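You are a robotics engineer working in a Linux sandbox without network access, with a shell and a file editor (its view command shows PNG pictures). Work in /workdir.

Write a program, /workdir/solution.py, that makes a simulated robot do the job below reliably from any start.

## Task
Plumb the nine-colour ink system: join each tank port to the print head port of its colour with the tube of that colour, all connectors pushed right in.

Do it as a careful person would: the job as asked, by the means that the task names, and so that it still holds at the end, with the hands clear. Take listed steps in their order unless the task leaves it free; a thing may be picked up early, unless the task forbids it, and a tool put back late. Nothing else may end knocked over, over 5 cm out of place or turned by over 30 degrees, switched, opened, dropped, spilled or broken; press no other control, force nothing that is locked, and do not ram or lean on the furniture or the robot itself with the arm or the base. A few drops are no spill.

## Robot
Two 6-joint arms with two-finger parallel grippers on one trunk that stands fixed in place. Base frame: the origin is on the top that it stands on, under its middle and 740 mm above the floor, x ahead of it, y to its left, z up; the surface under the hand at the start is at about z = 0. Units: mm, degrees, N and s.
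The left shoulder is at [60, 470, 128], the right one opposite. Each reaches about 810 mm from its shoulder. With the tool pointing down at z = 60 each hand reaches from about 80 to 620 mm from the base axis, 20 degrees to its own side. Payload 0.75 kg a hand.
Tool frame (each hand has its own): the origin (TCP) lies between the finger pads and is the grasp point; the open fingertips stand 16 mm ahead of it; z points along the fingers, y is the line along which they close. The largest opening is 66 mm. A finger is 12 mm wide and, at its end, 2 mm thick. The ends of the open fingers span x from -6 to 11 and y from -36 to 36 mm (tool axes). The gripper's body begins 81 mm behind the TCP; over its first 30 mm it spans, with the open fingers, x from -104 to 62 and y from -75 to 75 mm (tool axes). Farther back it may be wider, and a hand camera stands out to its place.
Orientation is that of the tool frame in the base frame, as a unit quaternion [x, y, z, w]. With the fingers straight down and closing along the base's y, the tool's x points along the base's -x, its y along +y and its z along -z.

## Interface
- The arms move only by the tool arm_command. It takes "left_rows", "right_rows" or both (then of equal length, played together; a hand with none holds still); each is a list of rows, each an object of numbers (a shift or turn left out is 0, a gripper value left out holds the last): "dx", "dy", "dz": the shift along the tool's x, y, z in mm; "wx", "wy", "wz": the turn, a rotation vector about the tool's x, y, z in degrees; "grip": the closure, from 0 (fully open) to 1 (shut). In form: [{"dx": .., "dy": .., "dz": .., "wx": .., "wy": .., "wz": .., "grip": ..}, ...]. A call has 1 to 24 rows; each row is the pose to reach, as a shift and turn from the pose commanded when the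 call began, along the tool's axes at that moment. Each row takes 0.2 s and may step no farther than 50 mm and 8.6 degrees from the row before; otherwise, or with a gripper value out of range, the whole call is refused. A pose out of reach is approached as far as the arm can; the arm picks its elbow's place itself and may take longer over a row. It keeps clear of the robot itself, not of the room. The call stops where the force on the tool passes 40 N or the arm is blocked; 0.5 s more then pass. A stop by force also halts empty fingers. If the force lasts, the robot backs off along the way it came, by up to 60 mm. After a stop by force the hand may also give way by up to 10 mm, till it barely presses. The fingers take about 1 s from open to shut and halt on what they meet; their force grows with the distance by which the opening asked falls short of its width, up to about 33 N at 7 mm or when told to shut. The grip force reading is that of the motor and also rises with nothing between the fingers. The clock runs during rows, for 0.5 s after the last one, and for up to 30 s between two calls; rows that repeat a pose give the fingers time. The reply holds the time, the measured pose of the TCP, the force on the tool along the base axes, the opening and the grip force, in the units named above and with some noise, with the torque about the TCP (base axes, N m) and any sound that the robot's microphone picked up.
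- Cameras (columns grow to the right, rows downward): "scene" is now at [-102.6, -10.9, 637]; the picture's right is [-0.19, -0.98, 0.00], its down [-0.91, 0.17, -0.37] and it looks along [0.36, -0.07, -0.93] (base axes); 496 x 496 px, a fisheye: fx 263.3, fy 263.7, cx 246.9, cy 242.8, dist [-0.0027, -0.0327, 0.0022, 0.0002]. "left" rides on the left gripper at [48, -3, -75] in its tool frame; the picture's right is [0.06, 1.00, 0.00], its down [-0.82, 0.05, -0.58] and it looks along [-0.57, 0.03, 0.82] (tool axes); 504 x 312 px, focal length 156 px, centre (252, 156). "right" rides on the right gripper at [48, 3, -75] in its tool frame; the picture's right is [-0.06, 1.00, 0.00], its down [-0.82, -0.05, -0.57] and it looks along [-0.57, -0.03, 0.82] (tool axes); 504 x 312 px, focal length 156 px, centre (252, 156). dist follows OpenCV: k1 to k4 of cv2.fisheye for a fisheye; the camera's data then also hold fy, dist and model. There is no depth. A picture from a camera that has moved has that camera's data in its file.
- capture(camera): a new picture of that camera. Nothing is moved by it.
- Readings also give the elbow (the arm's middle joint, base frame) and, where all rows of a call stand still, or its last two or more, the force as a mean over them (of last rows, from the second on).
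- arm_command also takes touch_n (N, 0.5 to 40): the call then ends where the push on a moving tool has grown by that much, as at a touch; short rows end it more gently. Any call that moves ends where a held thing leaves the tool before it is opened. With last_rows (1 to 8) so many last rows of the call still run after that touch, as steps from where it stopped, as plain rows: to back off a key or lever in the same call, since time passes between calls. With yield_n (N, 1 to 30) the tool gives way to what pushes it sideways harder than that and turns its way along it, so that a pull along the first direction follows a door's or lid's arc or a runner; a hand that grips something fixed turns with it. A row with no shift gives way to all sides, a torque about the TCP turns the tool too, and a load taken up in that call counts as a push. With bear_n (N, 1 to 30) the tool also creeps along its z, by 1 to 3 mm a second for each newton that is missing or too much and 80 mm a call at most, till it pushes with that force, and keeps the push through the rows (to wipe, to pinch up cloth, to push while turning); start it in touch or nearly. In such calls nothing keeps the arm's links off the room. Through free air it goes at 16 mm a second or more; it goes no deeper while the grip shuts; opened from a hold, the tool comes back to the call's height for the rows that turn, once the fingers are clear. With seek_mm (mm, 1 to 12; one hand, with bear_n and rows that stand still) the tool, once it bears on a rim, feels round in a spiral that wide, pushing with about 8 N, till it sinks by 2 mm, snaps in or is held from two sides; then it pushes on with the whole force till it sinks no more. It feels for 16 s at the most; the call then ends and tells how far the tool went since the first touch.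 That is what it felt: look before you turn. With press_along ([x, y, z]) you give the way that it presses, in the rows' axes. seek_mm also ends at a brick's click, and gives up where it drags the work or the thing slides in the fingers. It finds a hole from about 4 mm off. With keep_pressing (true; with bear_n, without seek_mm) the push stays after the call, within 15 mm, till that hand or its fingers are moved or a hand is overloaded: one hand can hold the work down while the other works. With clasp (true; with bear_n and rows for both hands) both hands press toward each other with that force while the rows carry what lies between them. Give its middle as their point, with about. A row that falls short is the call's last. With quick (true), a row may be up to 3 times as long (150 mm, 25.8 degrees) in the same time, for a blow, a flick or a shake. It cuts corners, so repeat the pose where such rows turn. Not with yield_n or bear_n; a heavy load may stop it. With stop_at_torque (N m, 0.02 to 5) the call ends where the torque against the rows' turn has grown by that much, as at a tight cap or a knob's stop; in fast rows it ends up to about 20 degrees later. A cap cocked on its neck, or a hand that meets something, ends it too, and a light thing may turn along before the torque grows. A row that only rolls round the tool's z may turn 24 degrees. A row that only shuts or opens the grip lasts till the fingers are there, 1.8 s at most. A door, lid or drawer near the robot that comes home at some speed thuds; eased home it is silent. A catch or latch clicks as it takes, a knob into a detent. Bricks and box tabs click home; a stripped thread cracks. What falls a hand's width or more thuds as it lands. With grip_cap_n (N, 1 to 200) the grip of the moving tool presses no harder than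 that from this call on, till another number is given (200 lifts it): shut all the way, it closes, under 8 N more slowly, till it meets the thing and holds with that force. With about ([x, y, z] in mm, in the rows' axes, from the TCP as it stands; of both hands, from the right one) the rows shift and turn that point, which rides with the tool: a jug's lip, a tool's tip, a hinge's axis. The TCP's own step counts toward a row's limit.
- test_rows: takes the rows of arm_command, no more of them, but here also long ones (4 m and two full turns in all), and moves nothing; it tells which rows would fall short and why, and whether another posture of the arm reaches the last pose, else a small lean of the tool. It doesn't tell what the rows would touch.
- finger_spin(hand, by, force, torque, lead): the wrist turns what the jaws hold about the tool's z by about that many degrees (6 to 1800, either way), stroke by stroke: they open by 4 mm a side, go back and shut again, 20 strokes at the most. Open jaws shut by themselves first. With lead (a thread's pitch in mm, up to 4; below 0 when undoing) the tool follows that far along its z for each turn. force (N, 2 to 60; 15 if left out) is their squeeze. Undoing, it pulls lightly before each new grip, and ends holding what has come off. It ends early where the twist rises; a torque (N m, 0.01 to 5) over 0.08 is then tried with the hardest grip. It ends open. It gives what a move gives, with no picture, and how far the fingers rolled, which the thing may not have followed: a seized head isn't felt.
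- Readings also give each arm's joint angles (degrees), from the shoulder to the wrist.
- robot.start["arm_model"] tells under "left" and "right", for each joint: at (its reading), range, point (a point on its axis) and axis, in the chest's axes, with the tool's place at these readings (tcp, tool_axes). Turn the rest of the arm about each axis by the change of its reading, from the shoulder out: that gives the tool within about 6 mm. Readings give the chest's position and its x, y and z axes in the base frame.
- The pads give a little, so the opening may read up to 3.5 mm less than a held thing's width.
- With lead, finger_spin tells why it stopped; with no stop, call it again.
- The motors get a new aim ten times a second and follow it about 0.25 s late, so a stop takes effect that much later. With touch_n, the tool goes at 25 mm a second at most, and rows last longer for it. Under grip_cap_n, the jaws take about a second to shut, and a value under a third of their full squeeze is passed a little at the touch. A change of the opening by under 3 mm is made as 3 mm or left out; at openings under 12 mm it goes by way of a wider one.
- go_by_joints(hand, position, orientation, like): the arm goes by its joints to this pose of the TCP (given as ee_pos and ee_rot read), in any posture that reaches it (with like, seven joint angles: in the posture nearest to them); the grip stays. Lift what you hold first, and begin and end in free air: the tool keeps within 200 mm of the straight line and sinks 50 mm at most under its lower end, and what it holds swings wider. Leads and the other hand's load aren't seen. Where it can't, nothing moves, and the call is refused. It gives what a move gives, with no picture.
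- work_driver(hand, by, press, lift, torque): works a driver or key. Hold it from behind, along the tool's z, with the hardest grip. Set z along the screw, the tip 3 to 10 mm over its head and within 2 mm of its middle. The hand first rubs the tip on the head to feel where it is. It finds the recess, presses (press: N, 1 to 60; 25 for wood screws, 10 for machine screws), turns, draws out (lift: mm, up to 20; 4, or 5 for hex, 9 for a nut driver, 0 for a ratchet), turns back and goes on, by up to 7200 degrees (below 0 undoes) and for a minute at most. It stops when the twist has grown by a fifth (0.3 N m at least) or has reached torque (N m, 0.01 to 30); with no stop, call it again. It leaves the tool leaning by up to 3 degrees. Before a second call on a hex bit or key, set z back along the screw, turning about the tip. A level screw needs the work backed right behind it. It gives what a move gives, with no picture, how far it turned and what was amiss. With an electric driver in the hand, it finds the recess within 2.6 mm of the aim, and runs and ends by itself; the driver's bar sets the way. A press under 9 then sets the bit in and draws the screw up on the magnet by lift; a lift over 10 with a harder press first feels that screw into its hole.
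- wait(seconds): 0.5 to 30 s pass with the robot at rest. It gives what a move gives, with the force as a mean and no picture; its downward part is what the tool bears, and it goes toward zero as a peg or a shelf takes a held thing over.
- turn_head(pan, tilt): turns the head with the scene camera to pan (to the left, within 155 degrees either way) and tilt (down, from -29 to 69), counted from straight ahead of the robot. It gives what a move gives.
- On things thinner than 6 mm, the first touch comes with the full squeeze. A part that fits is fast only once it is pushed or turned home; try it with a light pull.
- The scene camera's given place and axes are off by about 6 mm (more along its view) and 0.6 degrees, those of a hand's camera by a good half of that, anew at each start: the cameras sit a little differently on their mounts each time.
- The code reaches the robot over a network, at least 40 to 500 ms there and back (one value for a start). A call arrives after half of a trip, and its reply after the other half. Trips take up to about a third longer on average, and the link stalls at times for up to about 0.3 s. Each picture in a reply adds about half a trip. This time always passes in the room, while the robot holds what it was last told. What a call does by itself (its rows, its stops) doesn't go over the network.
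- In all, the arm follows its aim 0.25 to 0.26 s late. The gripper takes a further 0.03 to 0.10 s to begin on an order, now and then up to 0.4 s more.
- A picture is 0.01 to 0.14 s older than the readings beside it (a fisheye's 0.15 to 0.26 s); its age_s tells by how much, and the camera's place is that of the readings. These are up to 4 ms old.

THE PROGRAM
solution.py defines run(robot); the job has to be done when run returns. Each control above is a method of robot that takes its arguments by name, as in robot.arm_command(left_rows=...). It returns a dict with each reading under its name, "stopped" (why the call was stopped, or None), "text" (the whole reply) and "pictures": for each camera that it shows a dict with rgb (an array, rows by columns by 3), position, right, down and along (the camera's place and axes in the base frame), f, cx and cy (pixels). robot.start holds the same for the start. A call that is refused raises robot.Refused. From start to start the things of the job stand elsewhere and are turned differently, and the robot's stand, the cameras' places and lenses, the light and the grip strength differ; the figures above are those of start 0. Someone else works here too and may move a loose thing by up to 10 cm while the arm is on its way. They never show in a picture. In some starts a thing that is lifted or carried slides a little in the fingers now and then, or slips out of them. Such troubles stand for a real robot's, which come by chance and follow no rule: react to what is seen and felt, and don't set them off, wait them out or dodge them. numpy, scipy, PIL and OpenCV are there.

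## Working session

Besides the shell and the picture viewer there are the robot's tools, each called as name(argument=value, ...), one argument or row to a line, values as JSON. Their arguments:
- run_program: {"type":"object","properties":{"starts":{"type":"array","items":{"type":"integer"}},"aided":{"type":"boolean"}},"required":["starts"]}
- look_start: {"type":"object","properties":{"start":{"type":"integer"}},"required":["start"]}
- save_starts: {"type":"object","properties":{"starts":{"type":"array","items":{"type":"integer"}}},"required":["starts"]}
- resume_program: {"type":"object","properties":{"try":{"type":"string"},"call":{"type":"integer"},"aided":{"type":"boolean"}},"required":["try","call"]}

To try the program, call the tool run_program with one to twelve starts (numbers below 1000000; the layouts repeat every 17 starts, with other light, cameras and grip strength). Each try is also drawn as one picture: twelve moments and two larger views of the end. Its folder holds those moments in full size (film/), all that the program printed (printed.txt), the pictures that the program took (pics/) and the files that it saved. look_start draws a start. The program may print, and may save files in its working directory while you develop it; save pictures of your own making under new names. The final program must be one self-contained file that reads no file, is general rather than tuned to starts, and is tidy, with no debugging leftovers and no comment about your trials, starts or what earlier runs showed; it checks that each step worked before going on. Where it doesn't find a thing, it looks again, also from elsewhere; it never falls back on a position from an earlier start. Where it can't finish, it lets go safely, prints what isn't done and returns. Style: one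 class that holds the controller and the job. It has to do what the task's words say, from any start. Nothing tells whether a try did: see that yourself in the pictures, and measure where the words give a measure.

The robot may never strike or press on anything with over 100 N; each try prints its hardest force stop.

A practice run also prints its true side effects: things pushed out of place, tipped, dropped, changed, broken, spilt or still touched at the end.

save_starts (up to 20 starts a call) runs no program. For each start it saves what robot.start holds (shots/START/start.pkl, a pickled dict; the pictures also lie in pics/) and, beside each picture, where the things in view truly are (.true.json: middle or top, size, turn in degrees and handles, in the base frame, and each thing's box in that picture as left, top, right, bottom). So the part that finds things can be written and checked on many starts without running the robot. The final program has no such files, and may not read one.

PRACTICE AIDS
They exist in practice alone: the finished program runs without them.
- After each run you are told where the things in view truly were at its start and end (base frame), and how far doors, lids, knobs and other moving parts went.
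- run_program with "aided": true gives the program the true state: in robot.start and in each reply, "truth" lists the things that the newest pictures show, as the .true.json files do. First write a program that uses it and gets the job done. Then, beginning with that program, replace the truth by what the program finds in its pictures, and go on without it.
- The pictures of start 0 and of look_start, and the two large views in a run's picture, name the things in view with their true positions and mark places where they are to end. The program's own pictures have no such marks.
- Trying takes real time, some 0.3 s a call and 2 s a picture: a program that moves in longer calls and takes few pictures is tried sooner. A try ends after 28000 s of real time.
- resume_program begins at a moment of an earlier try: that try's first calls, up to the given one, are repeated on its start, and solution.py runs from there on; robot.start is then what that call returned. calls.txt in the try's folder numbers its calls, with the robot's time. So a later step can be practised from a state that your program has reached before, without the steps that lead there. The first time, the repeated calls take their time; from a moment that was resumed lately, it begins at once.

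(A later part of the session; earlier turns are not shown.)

```bash
cd /workdir/dev; cat src/00_head.py src/40_find.py
```

```text
"""Plumbs a nine-colour ink system: every tube joins the tank and print head ports of its colour.

Lengths are in mm and forces in N. Poses are (position, rotation matrix) in the base frame.
"""
from contextlib import suppress
from itertools import islice
from types import SimpleNamespace

import cv2
import numpy as np
from scipy.optimize import least_squares, linear_sum_assignment
from scipy.spatial.transform import Rotation

# Colours as they look once the light blue table has been balanced to TABLE.
INKS = dict(black=(.16, .16, .18), grey=(.62, .62, .64), blue=(.14, .35, .85),
            teal=(.15, .72, .68), red=(.85, .15, .22), pink=(1, .6, .78),
            yellow=(1, .88, .15), orange=(1, .5, .15), green=(.2, .65, .22))
NAMES = list(INKS)
RGB = np.array(list(INKS.values()))
TABLE = np.array([.84, 1, 1.14])
CONTRAST = np.log(1.05 / (RGB + .05))  # of a white panel against the colour patch round a port

# For black and grey: the lightness against the table at which doubt begins, and is complete.
SHADES = {NAMES.index('black'): (.45, .8), NAMES.index('grey'): (.68, .35)}
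FAINT, CLEAR = .55, .82  # scores at which a connector is worth a look, and is believed

PORT_HEIGHT = 40
TUBE = 585      # length of a tube, between the middles of its connectors
RADIUS = 6.5    # of a connector's body, which runs from 18 behind its middle to 7 ahead of it
TIP = 18        # from a connector's middle to the tip of its pin
TILT = 22       # degrees, at which the fingers' front edges stand upright
OPENING = 24    # of the fingers while the hand looks past them
SNUG = 17       # opening at which they just clear a connector
UP = np.array([0, 0, 1.])

# Of the joints from the shoulder out, in N mm per radian.
STIFFNESS = np.array([140, 400, 350, 55, 125, 15]) * 1000

# Outline of an open fingertip in the tool's x and y, 16 mm ahead of the TCP.
FINGERTIP = np.array([[-11.5, 39.1], [-0.8, 33.3], [9.2, 33.4], [5.9, 44]])

# Spread of an arm's unknowns: six joint offsets and four sags (degrees), camera turn (degrees),
# tool shift, shoulder height, and the shift and turn of the panel that the arm serves.
ARM_SPREAD = np.array([.7, 1, 1, 2, 2, 4, .5, .5, .5, .5, .4, .4, .4, 2, 2, 2, 3, 15, 15, 2])


def turn(vector):
    """Rotation matrix of a rotation vector in radians."""
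    return cv2.Rodrigues(np.asarray(vector, float))[0]


def turn_of(matrix):
    """Rotation vector of a rotation matrix, in radians."""
    skew = (matrix - matrix.T)[[2, 0, 1], [1, 2, 0]] / 2
    sine = np.linalg.norm(skew)
    return skew * (np.arctan2(sine, (np.trace(matrix) - 1) / 2) / sine if sine > 1e-12 else 1)


def yawed(degrees):
    return turn(UP * np.radians(degrees))


def posture(yaw, tilt, lean=0):
    """Fingers down, facing yaw, tips tilted forward and the hand leaning to its right."""
    return Rotation.from_euler('ZXY', [yaw, lean, -tilt], degrees=True).as_matrix() * [-1, 1, -1]


def chroma(colour):
    return colour / (colour.sum(-1, keepdims=True) + 1e-6)


def sample(image, pixels):
    """Values of an image at an array of (column, row) pairs, with a last axis of channels."""
    grid = pixels.reshape(-1, pixels.shape[-2], 2).astype(np.float32)
    values = cv2.remap(image, grid, None, cv2.INTER_LINEAR, borderMode=cv2.BORDER_REPLICATE)
    return values.reshape(*pixels.shape[:-1], -1)


def project(view, points, pose=None):
    """Pixels at which a view shows points; pose replaces the view's own camera pose."""
    place, axes = pose or view.pose
    rays = (points - place) @ axes
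    if view.fisheye is None:
        return rays[..., :2] / np.maximum(rays[..., 2:], 1e-3) * view.focus + view.centre
    radius = np.linalg.norm(rays[..., :2], axis=-1, keepdims=True) + 1e-9
    angle = np.arctan2(radius, rays[..., 2:])
    angle = angle * np.polyval([*view.fisheye[::-1], 1], angle ** 2)
    return rays[..., :2] * angle / radius * view.focus + view.centre


def ramp(value, low, high):
    return np.clip((value - low) / (high - low), 0, 1)


def grid(*axes):
    """Every combination of the given coordinates, as rows."""
    return np.stack(np.meshgrid(*axes, indexing='ij'), -1).reshape(-1, len(axes))


def mismatch(step, contrast):
    """How unlike a patch's contrast a step in the logarithm of the colour is."""
    return 4 * ((step - contrast) ** 2).sum(-1) / (contrast ** 2).sum(-1)


def raised(pose, by):
    return pose[0] + UP * by, pose[1]


def heard(reply, sound):
    return any(line.startswith('heard') and sound in line for line in reply['text'].splitlines())


def wrapped(degrees):
    return (degrees + 180) % 360 - 180


def lying(x, y, yaw):
    """A connector or a piece of tube on the table, with the way in which it points."""
    return SimpleNamespace(place=np.array([x, y, RADIUS]), yaw=wrapped(yaw), score=0, awkwardness=None,
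                           ahead=yawed(yaw)[:, 0], aside=yawed(yaw)[:, 1])


class Setback(Exception):
    """A step did not work out and has to be tried afresh."""


class InkPlumber:
    """Controls both arms and their cameras, and does the job with them."""

    def __init__(self, robot):
        self.robot = robot
        self.random = np.random.default_rng(0)
        self.pops, self.troubles = [], {}
        self.arms = [self.describe_arm('left', 1, 'tank'), self.describe_arm('right', -1, 'print head')]
        self.left, self.right = self.arms

    def other(self, arm):
        return self.right if arm is self.left else self.left


    # ---------------------------------------------------------------- finding connectors

    def search(self, score, spread, rounds=7):
        """The change near zero that scores best, found by ever narrower random trials."""
        change, scatter = np.zeros(len(spread)), np.diag(np.square(spread))
        for _ in range(rounds):
            trials = self.random.multivariate_normal(change, scatter, 500)
            best = trials[np.argsort(-score(trials))[:30]]
            change, scatter = best.mean(0), np.cov(best.T) * 1.5 + 1e-4 * np.diag(np.square(spread))
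        return change

    @staticmethod
    def clear_of_fingers(view):
        """Mask of the pixels of a hand's picture that look past its fingers."""
        rows, columns = np.indices(view.image.shape[:2])
        place, axes = view.arm.mount
        rays = np.dstack([(np.dstack([columns, rows]) - view.centre) / view.focus, rows * 0 + 1]) @ axes.T
        x, y, _ = np.moveaxis(place + rays * (16 - place[2]) / np.maximum(rays[..., 2:], .01), 2, 0)
        beside = np.abs(y) - view.width / 2
        clear = (x > 11.5 - .32 * beside) | (beside < -1.5)
        clear[[0, -1]] = clear[:, [0, -1]] = False
        return clear

    def classify(self, view):
        """Adds to a view how much each pixel looks like each ink, like a white pin, and like
        anything but bare table."""
        clear = self.clear_of_fingers(view)
        pixels = project(view, grid(np.arange(100, 460, 4.), np.arange(-280, 520, 4.), [0]).reshape(90, -1, 3))
        seen = sample(view.image, pixels)[sample(clear.astype(np.float32), pixels)[..., 0] > .9]
        if len(seen) < 100:
            seen = view.image[clear]
        image = view.image / (np.median(seen[seen.mean(1) >= .5 * np.percentile(seen.mean(1), 80)], 0) + 1e-3)
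        tint = chroma(image + .03)
        u, v = tint[..., 0] - tint[..., 2], (tint[..., 1] - 1 / 3) * 1.55
        hue, strength = np.degrees(np.arctan2(v, u)), np.hypot(u, v)
        near = lambda centre, spread: np.exp(-(wrapped(hue - centre) / spread) ** 2)
        light = image.mean(-1)
        tone = light / (cv2.medianBlur(np.clip(light * 120, 1, 255).astype(np.uint8), 41) / 120)
        warm = ramp(u, .02, .05) * ramp(strength, .16, .11) * ramp(np.abs(v), .05, .025)
        view.inks = (clear[..., None] * np.dstack([
            np.maximum(ramp(tone, .55, .4) * ramp(strength, .2, .14), warm * ramp(tone, 1.05, .8)),
            warm * ramp(tone, .3, .5),
            near(186, 22) * ramp(strength, .05, .15), near(143, 22) * ramp(strength, .05, .14),
            near(-29, 12) * ramp(strength, .18, .3),
            near(-36, 16) * ramp(strength, .05, .11) * ramp(strength, .36, .28),
            near(13, 13) * ramp(strength, .1, .2), near(-9, 11) * ramp(strength, .12, .22),
            near(84, 30) * ramp(strength, .05, .13), warm * ramp(tone, 1.05, 1.3)])).astype(np.float32)
        tinted = cv2.GaussianBlur(np.dstack([u, v]), (0, 0), .8)
        tinted = np.maximum(ramp(np.linalg.norm(tinted, axis=-1), .07, .13), ramp(tinted[..., 0], .035, .06))
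        view.light = light
        view.taken = np.where(clear, np.maximum(tinted, ramp(tone, .35, .25)), .1).astype(np.float32)
        return view

    @staticmethod
    def on_table(view, image, poses, points, height=RADIUS):
        """Values of an image at points (along, across) of things that lie at poses (x, y, yaw)."""
        poses = np.atleast_2d(poses)
        spots = (poses[:, :2] @ [1, 1j])[:, None] + np.exp(1j * np.radians(poses[:, 2:])) * (points @ [1, 1j])
        return sample(image, project(view, np.dstack([spots.real, spots.imag, np.full(spots.shape, height)])))

    def may_lie_at(self, view, ink, spots):
        """Whether the loose end that a view's arm has to plug in may lie at spots on the table."""
        arm, x, y = view.arm, spots[..., 0], spots[..., 1]
        other = self.other(arm)
        free = (x > 40) & (x < 560) & (y > -360) & (y < 660)
        free &= (y - 120) * arm.side > (-200 if ink in other.plugged else -20)
        free &= np.hypot(x - arm.points[0][0], y - arm.points[0][1]) > 80
        for server in self.arms:
            origin, frame = self.panel_pose(server)
            local = (spots - origin) @ frame
            free &= (local[..., 0] < -5) | (np.abs(local[..., 1]) > 4.5 * server.panel.pitch + 25)
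        if ink in other.plugged:
            place, axes = self.port(other, ink)
            sight = place - 13 * axes[:, 0] - view.pose[0]
            behind = view.pose[0] + sight * (RADIUS - view.pose[0][2]) / sight[2]
            free &= np.linalg.norm(spots - behind, axis=-1) > 32
            free &= np.linalg.norm(spots - place, axis=-1) < TUBE + 30
        return free

    def shade(self, view, pose):
        """How light the duller facets of a colourless connector are against the table beside it."""
        at = lambda image, points: self.on_table(view, image, pose, points)[0]
        body = grid(np.linspace(-15, 4, 8), np.linspace(-5, 5, 7))
        coloured = at(view.inks, body)[:, 2:9].max(1)
        facets = at(view.light, body)[coloured <= max(.3, np.median(coloured))]
        return np.percentile(facets, 25) / np.median(at(view.light, grid(np.linspace(-16, 16, 8), [-15, -12, 12, 15])))

    def find_connector(self, view, ink, around, radius, yaw=None):
        """The likeliest loose connector of an ink within radius of a spot, with a score that is
        about 1.4 where its body, pin and tube all show. It is expected to point to yaw, if given."""
        lengthwise = np.linspace(-16, 5, 6)
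        body, tube, pin = grid(lengthwise, [-4.5, 0, 4.5]), grid([-22, -28, -34, -40], [0]), grid([9.5, 12.5, 15.5], [0])
        parts = ((body, 1, 0), (tube, .3, 0), (pin, .3, 1), (grid(lengthwise, [-9.5, 9.5]), -.6, 0),
                 (grid([9.5, 12.5], [-5, 5]), -.3, 0), (grid([-20.5, -23.5], [-5.5, 5.5]), -.3, 0))
        points = np.concatenate([part[0] for part in parts])
        weights = np.concatenate([np.tile(np.eye(2)[layer] * weight / len(spots), (len(spots), 1))
                                  for spots, weight, layer in parts])
        maps = cv2.GaussianBlur(view.inks[..., [ink, -1]], (0, 0), .6)
        score = lambda poses: (self.on_table(view, maps, poses, points) * weights).sum((1, 2))
        steps = np.arange(-radius, radius + 1, 2.)
        spots = (grid(steps, steps, [0]) + [*around[:2], RADIUS]).reshape(len(steps), -1, 3)
        seen = sample(maps, project(view, spots))[..., 0]
        blobs = cv2.GaussianBlur(seen, (0, 0), 2.2) - .7 * cv2.GaussianBlur(seen, (0, 0), 6)
        blobs *= self.may_lie_at(view, ink, spots) & (blobs == cv2.dilate(blobs, np.ones((9, 9))))
        poses = []
        for peak in np.argsort(-blobs, None)[:25]:
            if blobs.flat[peak] > .05:
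                trials = grid([-4, 0, 4], [-4, 0, 4], np.arange(-180., 180, 8))
                ahead = np.exp(1j * np.radians(trials[:, 2])) * 5.5
                trials[:, :2] += spots.reshape(-1, 3)[peak, :2] + np.c_[ahead.real, ahead.imag]
                poses.append(trials[score(trials).argmax()])
        found = []
        for pose in sorted(poses, key=lambda pose: -score(pose)[0])[:5]:
            pose = pose + self.search(lambda trials: score(pose + trials), [2, 2, 6], 4)
            shares, trailing, white = (self.on_table(view, view.inks, pose, part)[0].mean(0)
                                       for part in (body, tube, pin))
            pinless, tubeless = ramp(np.array([white[-1], trailing[ink]]), .25, .05)
            doubt = 2 * max(0, shares[2:9].max() - shares[ink]) + .2 * pinless + .4 * tubeless
            if ink in SHADES:
                doubt += ramp(self.shade(view, pose), *SHADES[ink]) + .15 * pinless
            if yaw is not None and abs(wrapped(pose[2] - yaw)) > 40:
                doubt += .45
            connector = lying(*pose)
            connector.score, sight = score(pose)[0] - doubt, connector.place - view.pose[0]
            overhang = max(0, connector.ahead @ sight / -sight[2])  # its top hides the table ahead
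            connector.place -= 4.2 * overhang * connector.ahead
            found.append(connector)
        return max(found, key=lambda connector: connector.score, default=None)

    def trace_tube(self, view, ink, connector):
        """Poses (x, y, yaw) every 8 mm back along a connector's tube, and how well it shows at each."""
        shows = lambda poses: self.on_table(view, colour, poses, grid([0, 4], [0]), 4).mean((1, 2))
        colour = cv2.GaussianBlur(view.inks[..., ink], (0, 0), .8)
        start = connector.place - 18 * connector.ahead
        paths, merit, bends = np.array([[[*start[:2], connector.yaw]]]), np.zeros(1), np.arange(-18, 19, 4.5)
        for _ in range(25):
            bend = np.tile(bends, len(paths))
            paths, merit = np.repeat(paths, len(bends), 0), np.repeat(merit, len(bends))
            yaw = np.radians(paths[:, -1, 2] + bend)
            ends = paths[:, -1] + np.c_[-8 * np.cos(yaw), -8 * np.sin(yaw), bend]
            merit = merit + shows(ends) - (bend / 28) ** 2
            best = np.argsort(-merit)[:400]
            paths, merit = np.concatenate([paths, ends[:, None]], 1)[best], merit[best]
        return paths[0, 1:], shows(paths[0, 1:])

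    def look_down(self, arm, spot, height=200):
        """Takes a picture from above a spot, or as near to it as the arm gets."""
        home = np.array([280, 100 + 300 * arm.side, height])
        for share in np.linspace(0, 1, 11):
            pose = (1 - share) * np.r_[spot[:2], height] + share * home, posture(0, 0)
            if self.reaches(arm, pose):
                break
        self.travel(arm, pose, grip=OPENING)
        return self.classify(self.look(arm))

    def survey(self, arm):
        """Notes where the connectors on the arm's side lie, or are most likely to."""
        arm.known = {ink: lying(300, 100 + 290 * arm.side, 90 * arm.side) for ink in range(9)}
        for x in (400, 270, 140):
            spot = np.array([x, 100 + 290 * arm.side])
            view = self.look_down(arm, spot)
            for ink in range(9):
                seen = self.find_connector(view, ink, spot, 220)
                if seen and seen.score > max(FAINT, arm.known[ink].score):
                    arm.known[ink] = seen
        for ink in range(9):
            if arm.known[ink].score < CLEAR:
                with suppress(Setback):
                    self.locate(arm, ink)

    def crossing(self, view, connector):
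        """How clearly something shows on both sides of a connector, as a tube across it does."""
        things = np.maximum(view.taken, view.inks[..., :2].max(-1))
        flanks = grid(np.arange(-36, 23, 2), [-17, -15, -13, -11, 11, 13, 15, 17])
        seen = self.on_table(view, things, [*connector.place[:2], connector.yaw], flanks)
        return seen.reshape(-1, 2, 4).max(0).mean(1).min()

    def locate(self, arm, ink):
        """Looks for a connector where it was seen last, and then all over the arm's side."""
        spots = [(x, 100 + across * arm.side) for across in (320, 170, 450, 40) for x in (430, 300, 170)]
        best = None
        for spot in [arm.known[ink].place] + spots:
            view = self.look_down(arm, spot)
            seen = self.find_connector(view, ink, spot, 200)
            if seen and seen.score > (best.score if best else FAINT):
                best = arm.known[ink] = seen
                best.covered = self.crossing(view, best) + self.overhead(ink, best) / 2 > .6
            if best and best.score > CLEAR:
                break
        if best is None:
            raise Setback('its connector is not to be seen')
        return best
```

```bash
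cd /workdir/dev; cat src/50_grasp.py src/70_job.py
```

```text
    # ---------------------------------------------------------------- grasping

    def hits_panel(self, pose):
        """Whether the hand would touch a panel, what stands behind it or what is plugged into it."""
        corners = np.r_[grid([-104, -20, 62], [-75, 0, 75], [-81, -111]), grid([-12, 12], [-38, 38], [-45]),
                        grid([-12, 18], [-22, 22], [-20]), grid([-1, 10], [-13, 13], [16])]
        for server, height in zip(self.arms, (135, 85)):
            origin, frame = self.panel_pose(server)
            x, y, z = ((corners @ pose[1].T + pose[0] - origin) @ frame).T
            hits = (np.abs(y) < 4.5 * server.panel.pitch + 25) & ((x > -3) & (z < 72) | (x > 8) & (z < height + 6))
            for ink in server.plugged:
                across = (self.port(server, ink)[0] - origin) @ frame[:, 1]
                hits |= (np.abs(y - across) < 28) & (x > -42) & (z < 58)
            if hits.any():
                return True
        return False

    @staticmethod
    def seat(lean=0):
        """The pose in the tool's frame of a connector that is taken with a fingertip on the table."""
        lie, lean = posture(0, TILT).T, np.radians(abs(lean))
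        depth = (RADIUS - 8 * np.sin(lean)) / np.cos(lean)
        return [9.2, 0, 16] + lie @ [9.5, 0, depth], lie

    def grasp_at(self, thing, swing, lean):
        """The tool's pose around a thing on the table. The swing is by how far it faces another way."""
        axes = posture(thing.yaw + swing, TILT, lean)
        middle, lie = self.seat(lean)
        return thing.place - 5 * thing.ahead - axes @ (middle - 5 * lie[:, 0]), axes

    def can_grasp(self, arm, thing, grasp):
        pose = self.grasp_at(thing, *grasp)
        return (not self.hits_panel(pose) and self.reaches(arm, pose) and self.reaches(arm, raised(pose, 40))
                and self.clears_robot(arm, pose))

    def plan_grasp(self, arm, connector):
        """The straightest swing and lean with which a connector can be taken from behind, if any."""
        grasps = grid([0, -8, 8, -16, 16, -24, 24], np.arange(-24, 25, 6))
        grasps = grasps[np.abs(grasps).sum(1).argsort(kind='stable')].tolist()
        return next((grasp for grasp in grasps if self.can_grasp(arm, connector, grasp)), None)

    def sidesteps(self, view, connector, lean):
        """Pairs of how much lies under the fingers and how far a connector is pushed aside, best first."""
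        across = np.arange(-30, 31.)
        taken = self.on_table(view, view.taken, [*connector.place[:2], connector.yaw],
                              grid(np.arange(-12, 5, 2), across), 3).reshape(-1, len(across)).mean(0)
        taken[(np.abs(across) < 9) | (across * lean > 0) & (abs(lean) > 10)] = 0
        return sorted((taken[np.abs(across - step) < 14].sum() + abs(step) / 8, step)
                      for step in (0, -8, 8, -14, 14))

    def close_on(self, arm, thing, grasp, steps=(0,)):
        """Goes down around a thing till a finger is on the table, and closes on it. It is first
        pushed aside by one of the steps, and by the next if a finger comes down on something."""
        place, axes = self.grasp_at(thing, *grasp)
        slant = posture(thing.yaw + grasp[0], 0, grasp[1])[:, 2]
        table = np.median(arm.table[-3:] or [1.5])
        opening = SNUG + abs((grasp[0] + 90) % 180 - 90) / 4
        stand = (opening - 12) / 2 * abs(np.sin(np.radians(grasp[1])))  # a leaning hand sinks as it closes
        above = lambda height, step=0: (
            place + UP * table + slant / slant[2] * (height + stand) + step * thing.aside, axes)
        self.glide(arm, above(32), above(22), gain=1, grip=opening)
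        self.glide(arm, above(9))
        before = 0
        for step in steps:
            if step != before:
                self.move(arm, above(7.5, before), above(7.5, step))
            before = step
            for below in (2.5, 5, 7.5):
                self.move(arm, above(-below, step))
                excess = self.tool(arm)[0][2] - place[2] - table - stand
                if excess > 1.3 - below:
                    break
            self.note('down', step, '%.1f' % (table + excess))
            if excess < 2.8:
                arm.table.append(table + excess)
                break
        if grasp[1]:
            self.push(arm, self.tool(arm), -4 * UP)
        else:
            self.relax(arm)
        self.set_grip(arm, 0)
        self.note('closed', 'table %.1f' % (table + excess), '%.1f' % (self.tool(arm)[0][2] - place[2]), arm.width, arm.squeeze)
        arm.held = SimpleNamespace(ink=None, sure=abs(excess) < 2.8, lifted=above(32, step))

    def hold(self, arm, ink, lean=0):
        """Starts a record of how a connector sits in the fingers. The heights at which they have
        met the table tell how much farther from the camera they are than they seem."""
        middle, lie = self.seat(lean)
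        arm.held.ink, arm.held.change = ink, np.zeros(5)
        arm.held.seat = middle - lie[:, 2] * np.median(arm.table[:3] or [1.5]), lie

    @staticmethod
    def check_hold(arm):
        if not (10 < arm.width < 14.5 and arm.squeeze > 12):
            raise Setback('its connector is not in the fingers')

    def hover(self, arm, ink, connector):
        """Takes a close look from the pose above a connector. Returns the view, and the connector
        if it shows well enough."""
        for _ in range(2):
            grasp = self.plan_grasp(arm, connector)
            if grasp is None:
                break
            self.travel(arm, raised(self.grasp_at(connector, *grasp), 40), grip=OPENING)
            view, before = self.classify(self.look(arm)), connector
            connector = self.find_connector(view, ink, before.place, 30, before.yaw)
            if connector is None or connector.score < max(FAINT, 2 * CLEAR - before.score):
                break
            if abs(wrapped(connector.yaw - before.yaw)) < 40:
                return view, connector
        return None, None

    def take_connector(self, arm, ink, connector, fussy):
        """Takes up a connector, or returns False if it is out of reach or, when fussy, hemmed in."""
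        if fussy and connector.covered:
            self.note('covered')
            return False
        view, connector = self.hover(arm, ink, connector)
        grasp = connector and self.plan_grasp(arm, connector)
        if grasp is None:
            return False
        shifted = lambda step: lying(*(connector.place + step * connector.aside)[:2], connector.yaw)
        steps = [(crowd, step) for crowd, step in self.sidesteps(view, connector, grasp[1])
                 if not self.hits_panel(self.grasp_at(shifted(step), *grasp))]
        self.note('steps', np.array(steps[:2]).ravel())
        if fussy and (steps[0][0] > 3 or np.abs(grasp).sum() >= 40):
            return False
        self.close_on(arm, connector, grasp, [step for _, step in steps[:2]])
        self.check_hold(arm)
        self.hold(arm, ink, grasp[1])
        self.move(arm, arm.held.lifted, raised(arm.held.lifted, 45))
        self.check_hold(arm)
        return True

    def slack(self, arm, ink, thing):
        """How much of a tube is to spare between a thing and the tube's other end, if that is fixed."""
        other = self.other(arm)
        return TUBE - np.linalg.norm(thing.place - self.port(other, ink)[0]) * (ink in other.plugged)

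    def free_spots(self, arm, ink):
        """Places at which a connector can be laid down and taken straight, bare and near ones first."""
        view = arm.overview
        poses = grid(np.arange(240., 401, 20), 100 + arm.side * np.arange(80, 401, 20), [70 * arm.side])
        room = grid(np.arange(-40, 25, 4), np.arange(-28, 29, 4))
        spots = [lying(*pose) for pose in poses]
        cost = (15 * self.on_table(view, view.taken, poses, room, 3).mean((1, 2))
                + [self.overhead(ink, spot) for spot in spots] + (poses[:, 0] < 270) / 2
                + np.linalg.norm(poses[:, :2] - arm.known[ink].place[:2], axis=1) / 150)
        return (spots[i] for i in cost.argsort()
                if self.slack(arm, ink, spots[i]) > 50 and self.can_grasp(arm, spots[i], [0, 0]))

    def plan_shift(self, arm, ink, connector):
        """Where and how to take a connector's tube, and where to lay that piece and the connector."""
        spots = list(islice(self.free_spots(arm, ink), 20))
        view = self.look_down(arm, connector.place - 50 * connector.ahead)
        path, shows = self.trace_tube(view, ink, connector)
        lengths = 26 + 8 * np.arange(len(path))
        flanks = grid(np.arange(-14, 5, 3), [-12, -9, -6, 6, 9, 12])
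        cost = lengths / 100 + 8 * self.on_table(view, view.taken, path, flanks, 3).mean((1, 2)) - shows
        for i in cost.argsort():
            piece = lying(*path[i])
            for grasp in ([0, 0], [180, 0], [0, -15 * arm.side]):
                if lengths[i] < 40 or shows[i] < .35 or not self.can_grasp(arm, piece, grasp):
                    continue
                roll = lambda thing: self.solve(arm, self.grasp_at(thing, *grasp), arm.neutral)[0][5]
                for spot in spots:
                    goal = lying(*(spot.place - lengths[i] * spot.ahead)[:2], spot.yaw)
                    if (self.slack(arm, ink, goal) > lengths[i] + 45 and abs(roll(goal) - roll(piece)) < 2.6
                            and self.can_grasp(arm, goal, grasp)):
                        self.note('shift', lengths[i], path[i], grasp, '%.1f' % cost[i], spot.place[:2])
                        return piece, grasp, goal, spot
        return None

    def lay_down(self, arm, goal, grasp):
        """Lowers what the hand holds backwards onto the table, so that it comes to lie straight."""
        place, axes = raised(self.grasp_at(goal, *grasp), np.median(arm.table[-3:] or [1.5]))
        self.travel(arm, (place + 40 * goal.ahead + 60 * UP, axes), (place + 3 * UP, axes))

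    def shift_by_tube(self, arm, ink, connector):
        """Carries a connector by its tube to a bare spot where the hand can get at it."""
        plan = self.plan_shift(arm, ink, connector)
        if plan is None:
            return
        piece, grasp, goal, spot = plan
        self.travel(arm, raised(self.grasp_at(piece, *grasp), 40), grip=OPENING)
        view = self.classify(self.look(arm))
        colour = cv2.GaussianBlur(view.inks[..., ink], (0, 0), 2)
        poses = grid(np.arange(-14, 14.1, .5), np.arange(-15, 16, 3))
        poses = np.c_[piece.place[:2] + np.outer(poses[:, 0], piece.aside[:2]), piece.yaw + poses[:, 1]]
        shows = self.on_table(view, colour, poses, grid(np.arange(-20, 12, 3), [0]), 3).mean((1, 2))
        self.note('tube', poses[shows.argmax()], '%.2f' % shows.max())
        if shows.max() < .3:
            raise Setback('its tube is not where it was')
        self.close_on(arm, lying(*poses[shows.argmax()]), grasp)
        if not 1.5 < arm.width < 7:
            raise Setback('the fingers missed its tube')
        self.lay_down(arm, goal, grasp)
        arm.known[ink] = spot
        self.let_go(arm)

    def fetch(self, arm, ink):
        """Takes up the arm's end of a tube, after laying it better if need be."""
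        passed_over, fussy = None, True
        for _ in range(7):
            connector = self.locate(arm, ink)
            if passed_over and np.linalg.norm(connector.place - passed_over.place) < 15:
                self.shift_by_tube(arm, ink, connector)
                passed_over, fussy = None, False
            elif self.take_connector(arm, ink, connector, fussy):
                return
            else:
                passed_over = connector
        raise Setback('the hand cannot get at its connector')

    def let_go(self, arm):
        """Lays a connector that the hand carries on a bare spot, opens, and lifts the empty hand."""
        held, arm.held = arm.held, None
        if held and held.ink is not None and arm.width > 1.5 and arm.squeeze > 3:
            with suppress(Setback):
                spot = next(self.free_spots(arm, held.ink), arm.known[held.ink])
                self.lay_down(arm, spot, self.plan_grasp(arm, spot) or [0, 0])
                arm.known[held.ink] = spot
        with suppress(Setback):
            self.set_grip(arm, SNUG + 1)
            pose = self.tool(arm)
            self.move(arm, raised(pose, max(0, 95 - pose[0][2])))

    # ---------------------------------------------------------------- the job

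    def prepare(self):
        """Finds the panels, calibrates each arm at its own, and notes where the connectors lie."""
        for pan, tilt in ((15, 50), (5, 56), (24, 44)):
            self.robot.turn_head(pan=pan, tilt=tilt)
            self.robot.wait(seconds=.5)
            self.left.panel, self.right.panel = self.find_panels(self.look())
            with suppress(Setback):
                if min(arm.panel.score for arm in self.arms) > 12:
                    for arm in self.arms:
                        self.calibrate(arm)
                        self.survey(arm)
                    return
            for arm in self.arms:
                self.park(arm)
        raise Setback('the panels are not to be seen')

    def park(self, arm):
        with suppress(Setback):
            self.travel(arm, (np.array([320, 100 + 330 * arm.side, 200]), posture(0, 0)))

    def dragged(self, arm, ink):
        """Where the other end of a tube is likely to lie once the arm has plugged in its own."""
        far = self.other(arm).known[ink]
        span = np.linalg.norm(self.port(arm, ink)[0] - far.place)
        inward = max(span - 520, 0) + .3 * min(span - 500, 0)
        return lying(far.place[0], far.place[1] + arm.side * inward, far.yaw)

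    def foresee(self, ink, done):
        """A tube's two connectors and its rough course, once the ends marked in done are plugged in."""
        ends = []
        for arm, plugged, opposite in zip(self.arms, done, done[::-1]):
            if plugged:
                place, axes = self.port(arm, ink)
                ends.append(lying(*(place - 13 * axes[:, 0])[:2], arm.panel.guess[2]))
            elif opposite and ink not in self.other(arm).plugged:
                ends.append(self.dragged(self.other(arm), ink))
            else:
                ends.append(arm.known[ink])
        first, last = (end.place for end in ends)
        bow = np.sqrt(max(TUBE ** 2 - (first - last) @ (first - last), 100 ** 2)) / 2
        second, third = (end.place - bow * end.ahead for end in ends)
        t = np.linspace(0, 1, 80)[:, None]
        return ends, (1 - t) ** 3 * first + 3 * t * (1 - t) * ((1 - t) * second + t * third) + t ** 3 * last

    @staticmethod
    def cover(connector, course, done):
        """How much a tube's course is in the way of the fingers at a loose connector, from 0 to 1."""
        gap = np.linalg.norm(course - connector.place + 5 * connector.ahead, axis=1).min()
        return np.exp(-(gap / 35) ** 2) if any(done) else .3 * np.exp(-(gap / 15) ** 2)

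    def overhead(self, ink, connector):
        """How much the other tubes that are plugged in are likely to be in the way at a connector."""
        stages = {tube: [tube in arm.plugged for arm in self.arms] for tube in range(9) if tube != ink}
        return max((self.cover(connector, self.foresee(tube, done)[1], done)
                    for tube, done in stages.items() if any(done)), default=0)

    def choose_end(self, candidates):
        """The end to plug in next, so that in all the tubes come to lie over loose ends the least.
        A table has an axis for each tube, along which none, one, the other or both ends are in."""
        stages = (0, 0), (1, 0), (0, 1), (1, 1)
        now = [(ink in self.left.plugged) + 2 * (ink in self.right.plugged) for ink in range(9)]
        tubes = [[self.foresee(ink, done) for done in stages] for ink in range(9)]
        along = lambda ink, values: np.float32(values).reshape(np.where(np.arange(9) == ink, 4, 1))
        ahead = [np.mean([end.place[0] for end in tube[0][0]]) for tube in tubes]
        moves = {}
        for side, arm in enumerate(self.arms):
            for ink in set(range(9)) - arm.plugged:
                first, second = (tubes[ink][stage][0][side] for stage in (0, 2 - side))
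                span = np.linalg.norm(self.port(arm, ink)[0] - tubes[ink][0][0][1 - side].place)
                alone = along(ink, [1, 0, 0, 0])
                cost = (alone * abs(span - 510) / 600
                        + along(ink, np.arange(4) == now[ink]) * self.awkwardness(arm, ink))
                for tube in set(range(9)) - {ink}:
                    before, after = (along(tube, [self.cover(end, course, done) for (_, course), done
                                                  in zip(tubes[tube], stages)]) for end in (first, second))
                    waiting = along(tube, [1, 0, 0, 0]) * max(0, ahead[tube] - ahead[ink]) / 1000
                    cost = cost + alone * before + (1 - alone) * after + waiting + along(tube, [0, .02, .02, 0])
                moves[side, ink] = cost.astype(np.float32)
        rest = np.full([4] * 9, np.inf, np.float32)
        rest[(3,) * 9] = 0
        total = lambda side, ink: moves[side, ink] + rest.take(np.arange(4) | 1 << side, ink)
        for _ in moves:
            for move in moves:
                rest = np.minimum(rest, total(*move))
        side, ink = min(candidates, key=lambda move: total(*move)[tuple(now)])
        self.note('plan', '%.2f' % total(side, ink)[tuple(now)], '%.2f' % moves[side, ink][tuple(now)])
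        return side, ink

    def awkwardness(self, arm, ink):
        """From 0 for a connector that can be taken straight from behind to .6 for one out of reach."""
        connector = arm.known[ink]
        if connector.awkwardness is None:
            grasp = self.plan_grasp(arm, connector)
            connector.awkwardness = .6 if grasp is None else (np.abs(grasp).sum() / 80) ** 2
        return connector.awkwardness

    def connect(self, arm, ink):
        """Plugs in the arm's end of a tube, and takes it up afresh if that goes wrong."""
        other = self.other(arm)
        for _ in range(3):
            try:
                arm.overview = self.look_down(arm, (320, 100 + 330 * arm.side))
                self.fetch(arm, ink)
                self.plug(arm, ink)
                other.known[ink] = self.dragged(arm, ink)
                break
            except Setback as setback:
                self.note('SETBACK', setback)
                self.troubles[arm.name, ink] = str(setback)
                self.let_go(arm)
                if ink in arm.plugged or self.pops:
                    break
        else:
            with suppress(Setback):
                self.reseat(arm, ink)  # it may have stayed in the port when it slipped
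        self.park(arm)

    def mend(self):
        """After the sound of a connector coming loose, tries them, starting where the hand was."""
        while self.pops:
            where = self.pops.pop()
            ports = sorted(((arm, ink) for arm in self.arms for ink in arm.plugged),
                           key=lambda port: np.linalg.norm(self.port(*port)[0] - where))
            for arm, ink in ports:
                loose = False
                with suppress(Setback):
                    loose = self.reseat(arm, ink)
                self.park(arm)
                if loose:
                    break

    def plug_all(self):
        """Works through the ends. One that fails waits for the others, and has four turns in all."""
        turns = np.zeros((2, 9), int)
        while True:
            ends = [(side, ink) for side, arm in enumerate(self.arms) for ink in range(9)
                    if ink not in arm.plugged and turns[side, ink] < 4]
            if not ends:
                return
            fewest = min(turns[end] // 2 for end in ends)
            side, ink = self.choose_end([end for end in ends if turns[end] // 2 == fewest])
            turns[side, ink] += 1
            self.connect(self.arms[side], ink)
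            self.mend()

    def do_job(self):
        try:
            self.prepare()
            self.plug_all()
        except Exception as trouble:
            print('Cannot go on:', trouble)
            self.note('CRASH', __import__('traceback').format_exc())
            for arm in self.arms:
                self.let_go(arm)
        missing = [(arm, ink) for arm in self.arms for ink in range(9) if ink not in arm.plugged]
        for arm, ink in missing:
            print(f'Not done: the {NAMES[ink]} tube is not in its {arm.serves} port;',
                  self.troubles.get((arm.name, ink), 'it was not reached'))
        if not missing:
            print('All nine tubes are plugged in at both ends.')


def run(robot):
    InkPlumber(robot).do_job()
```

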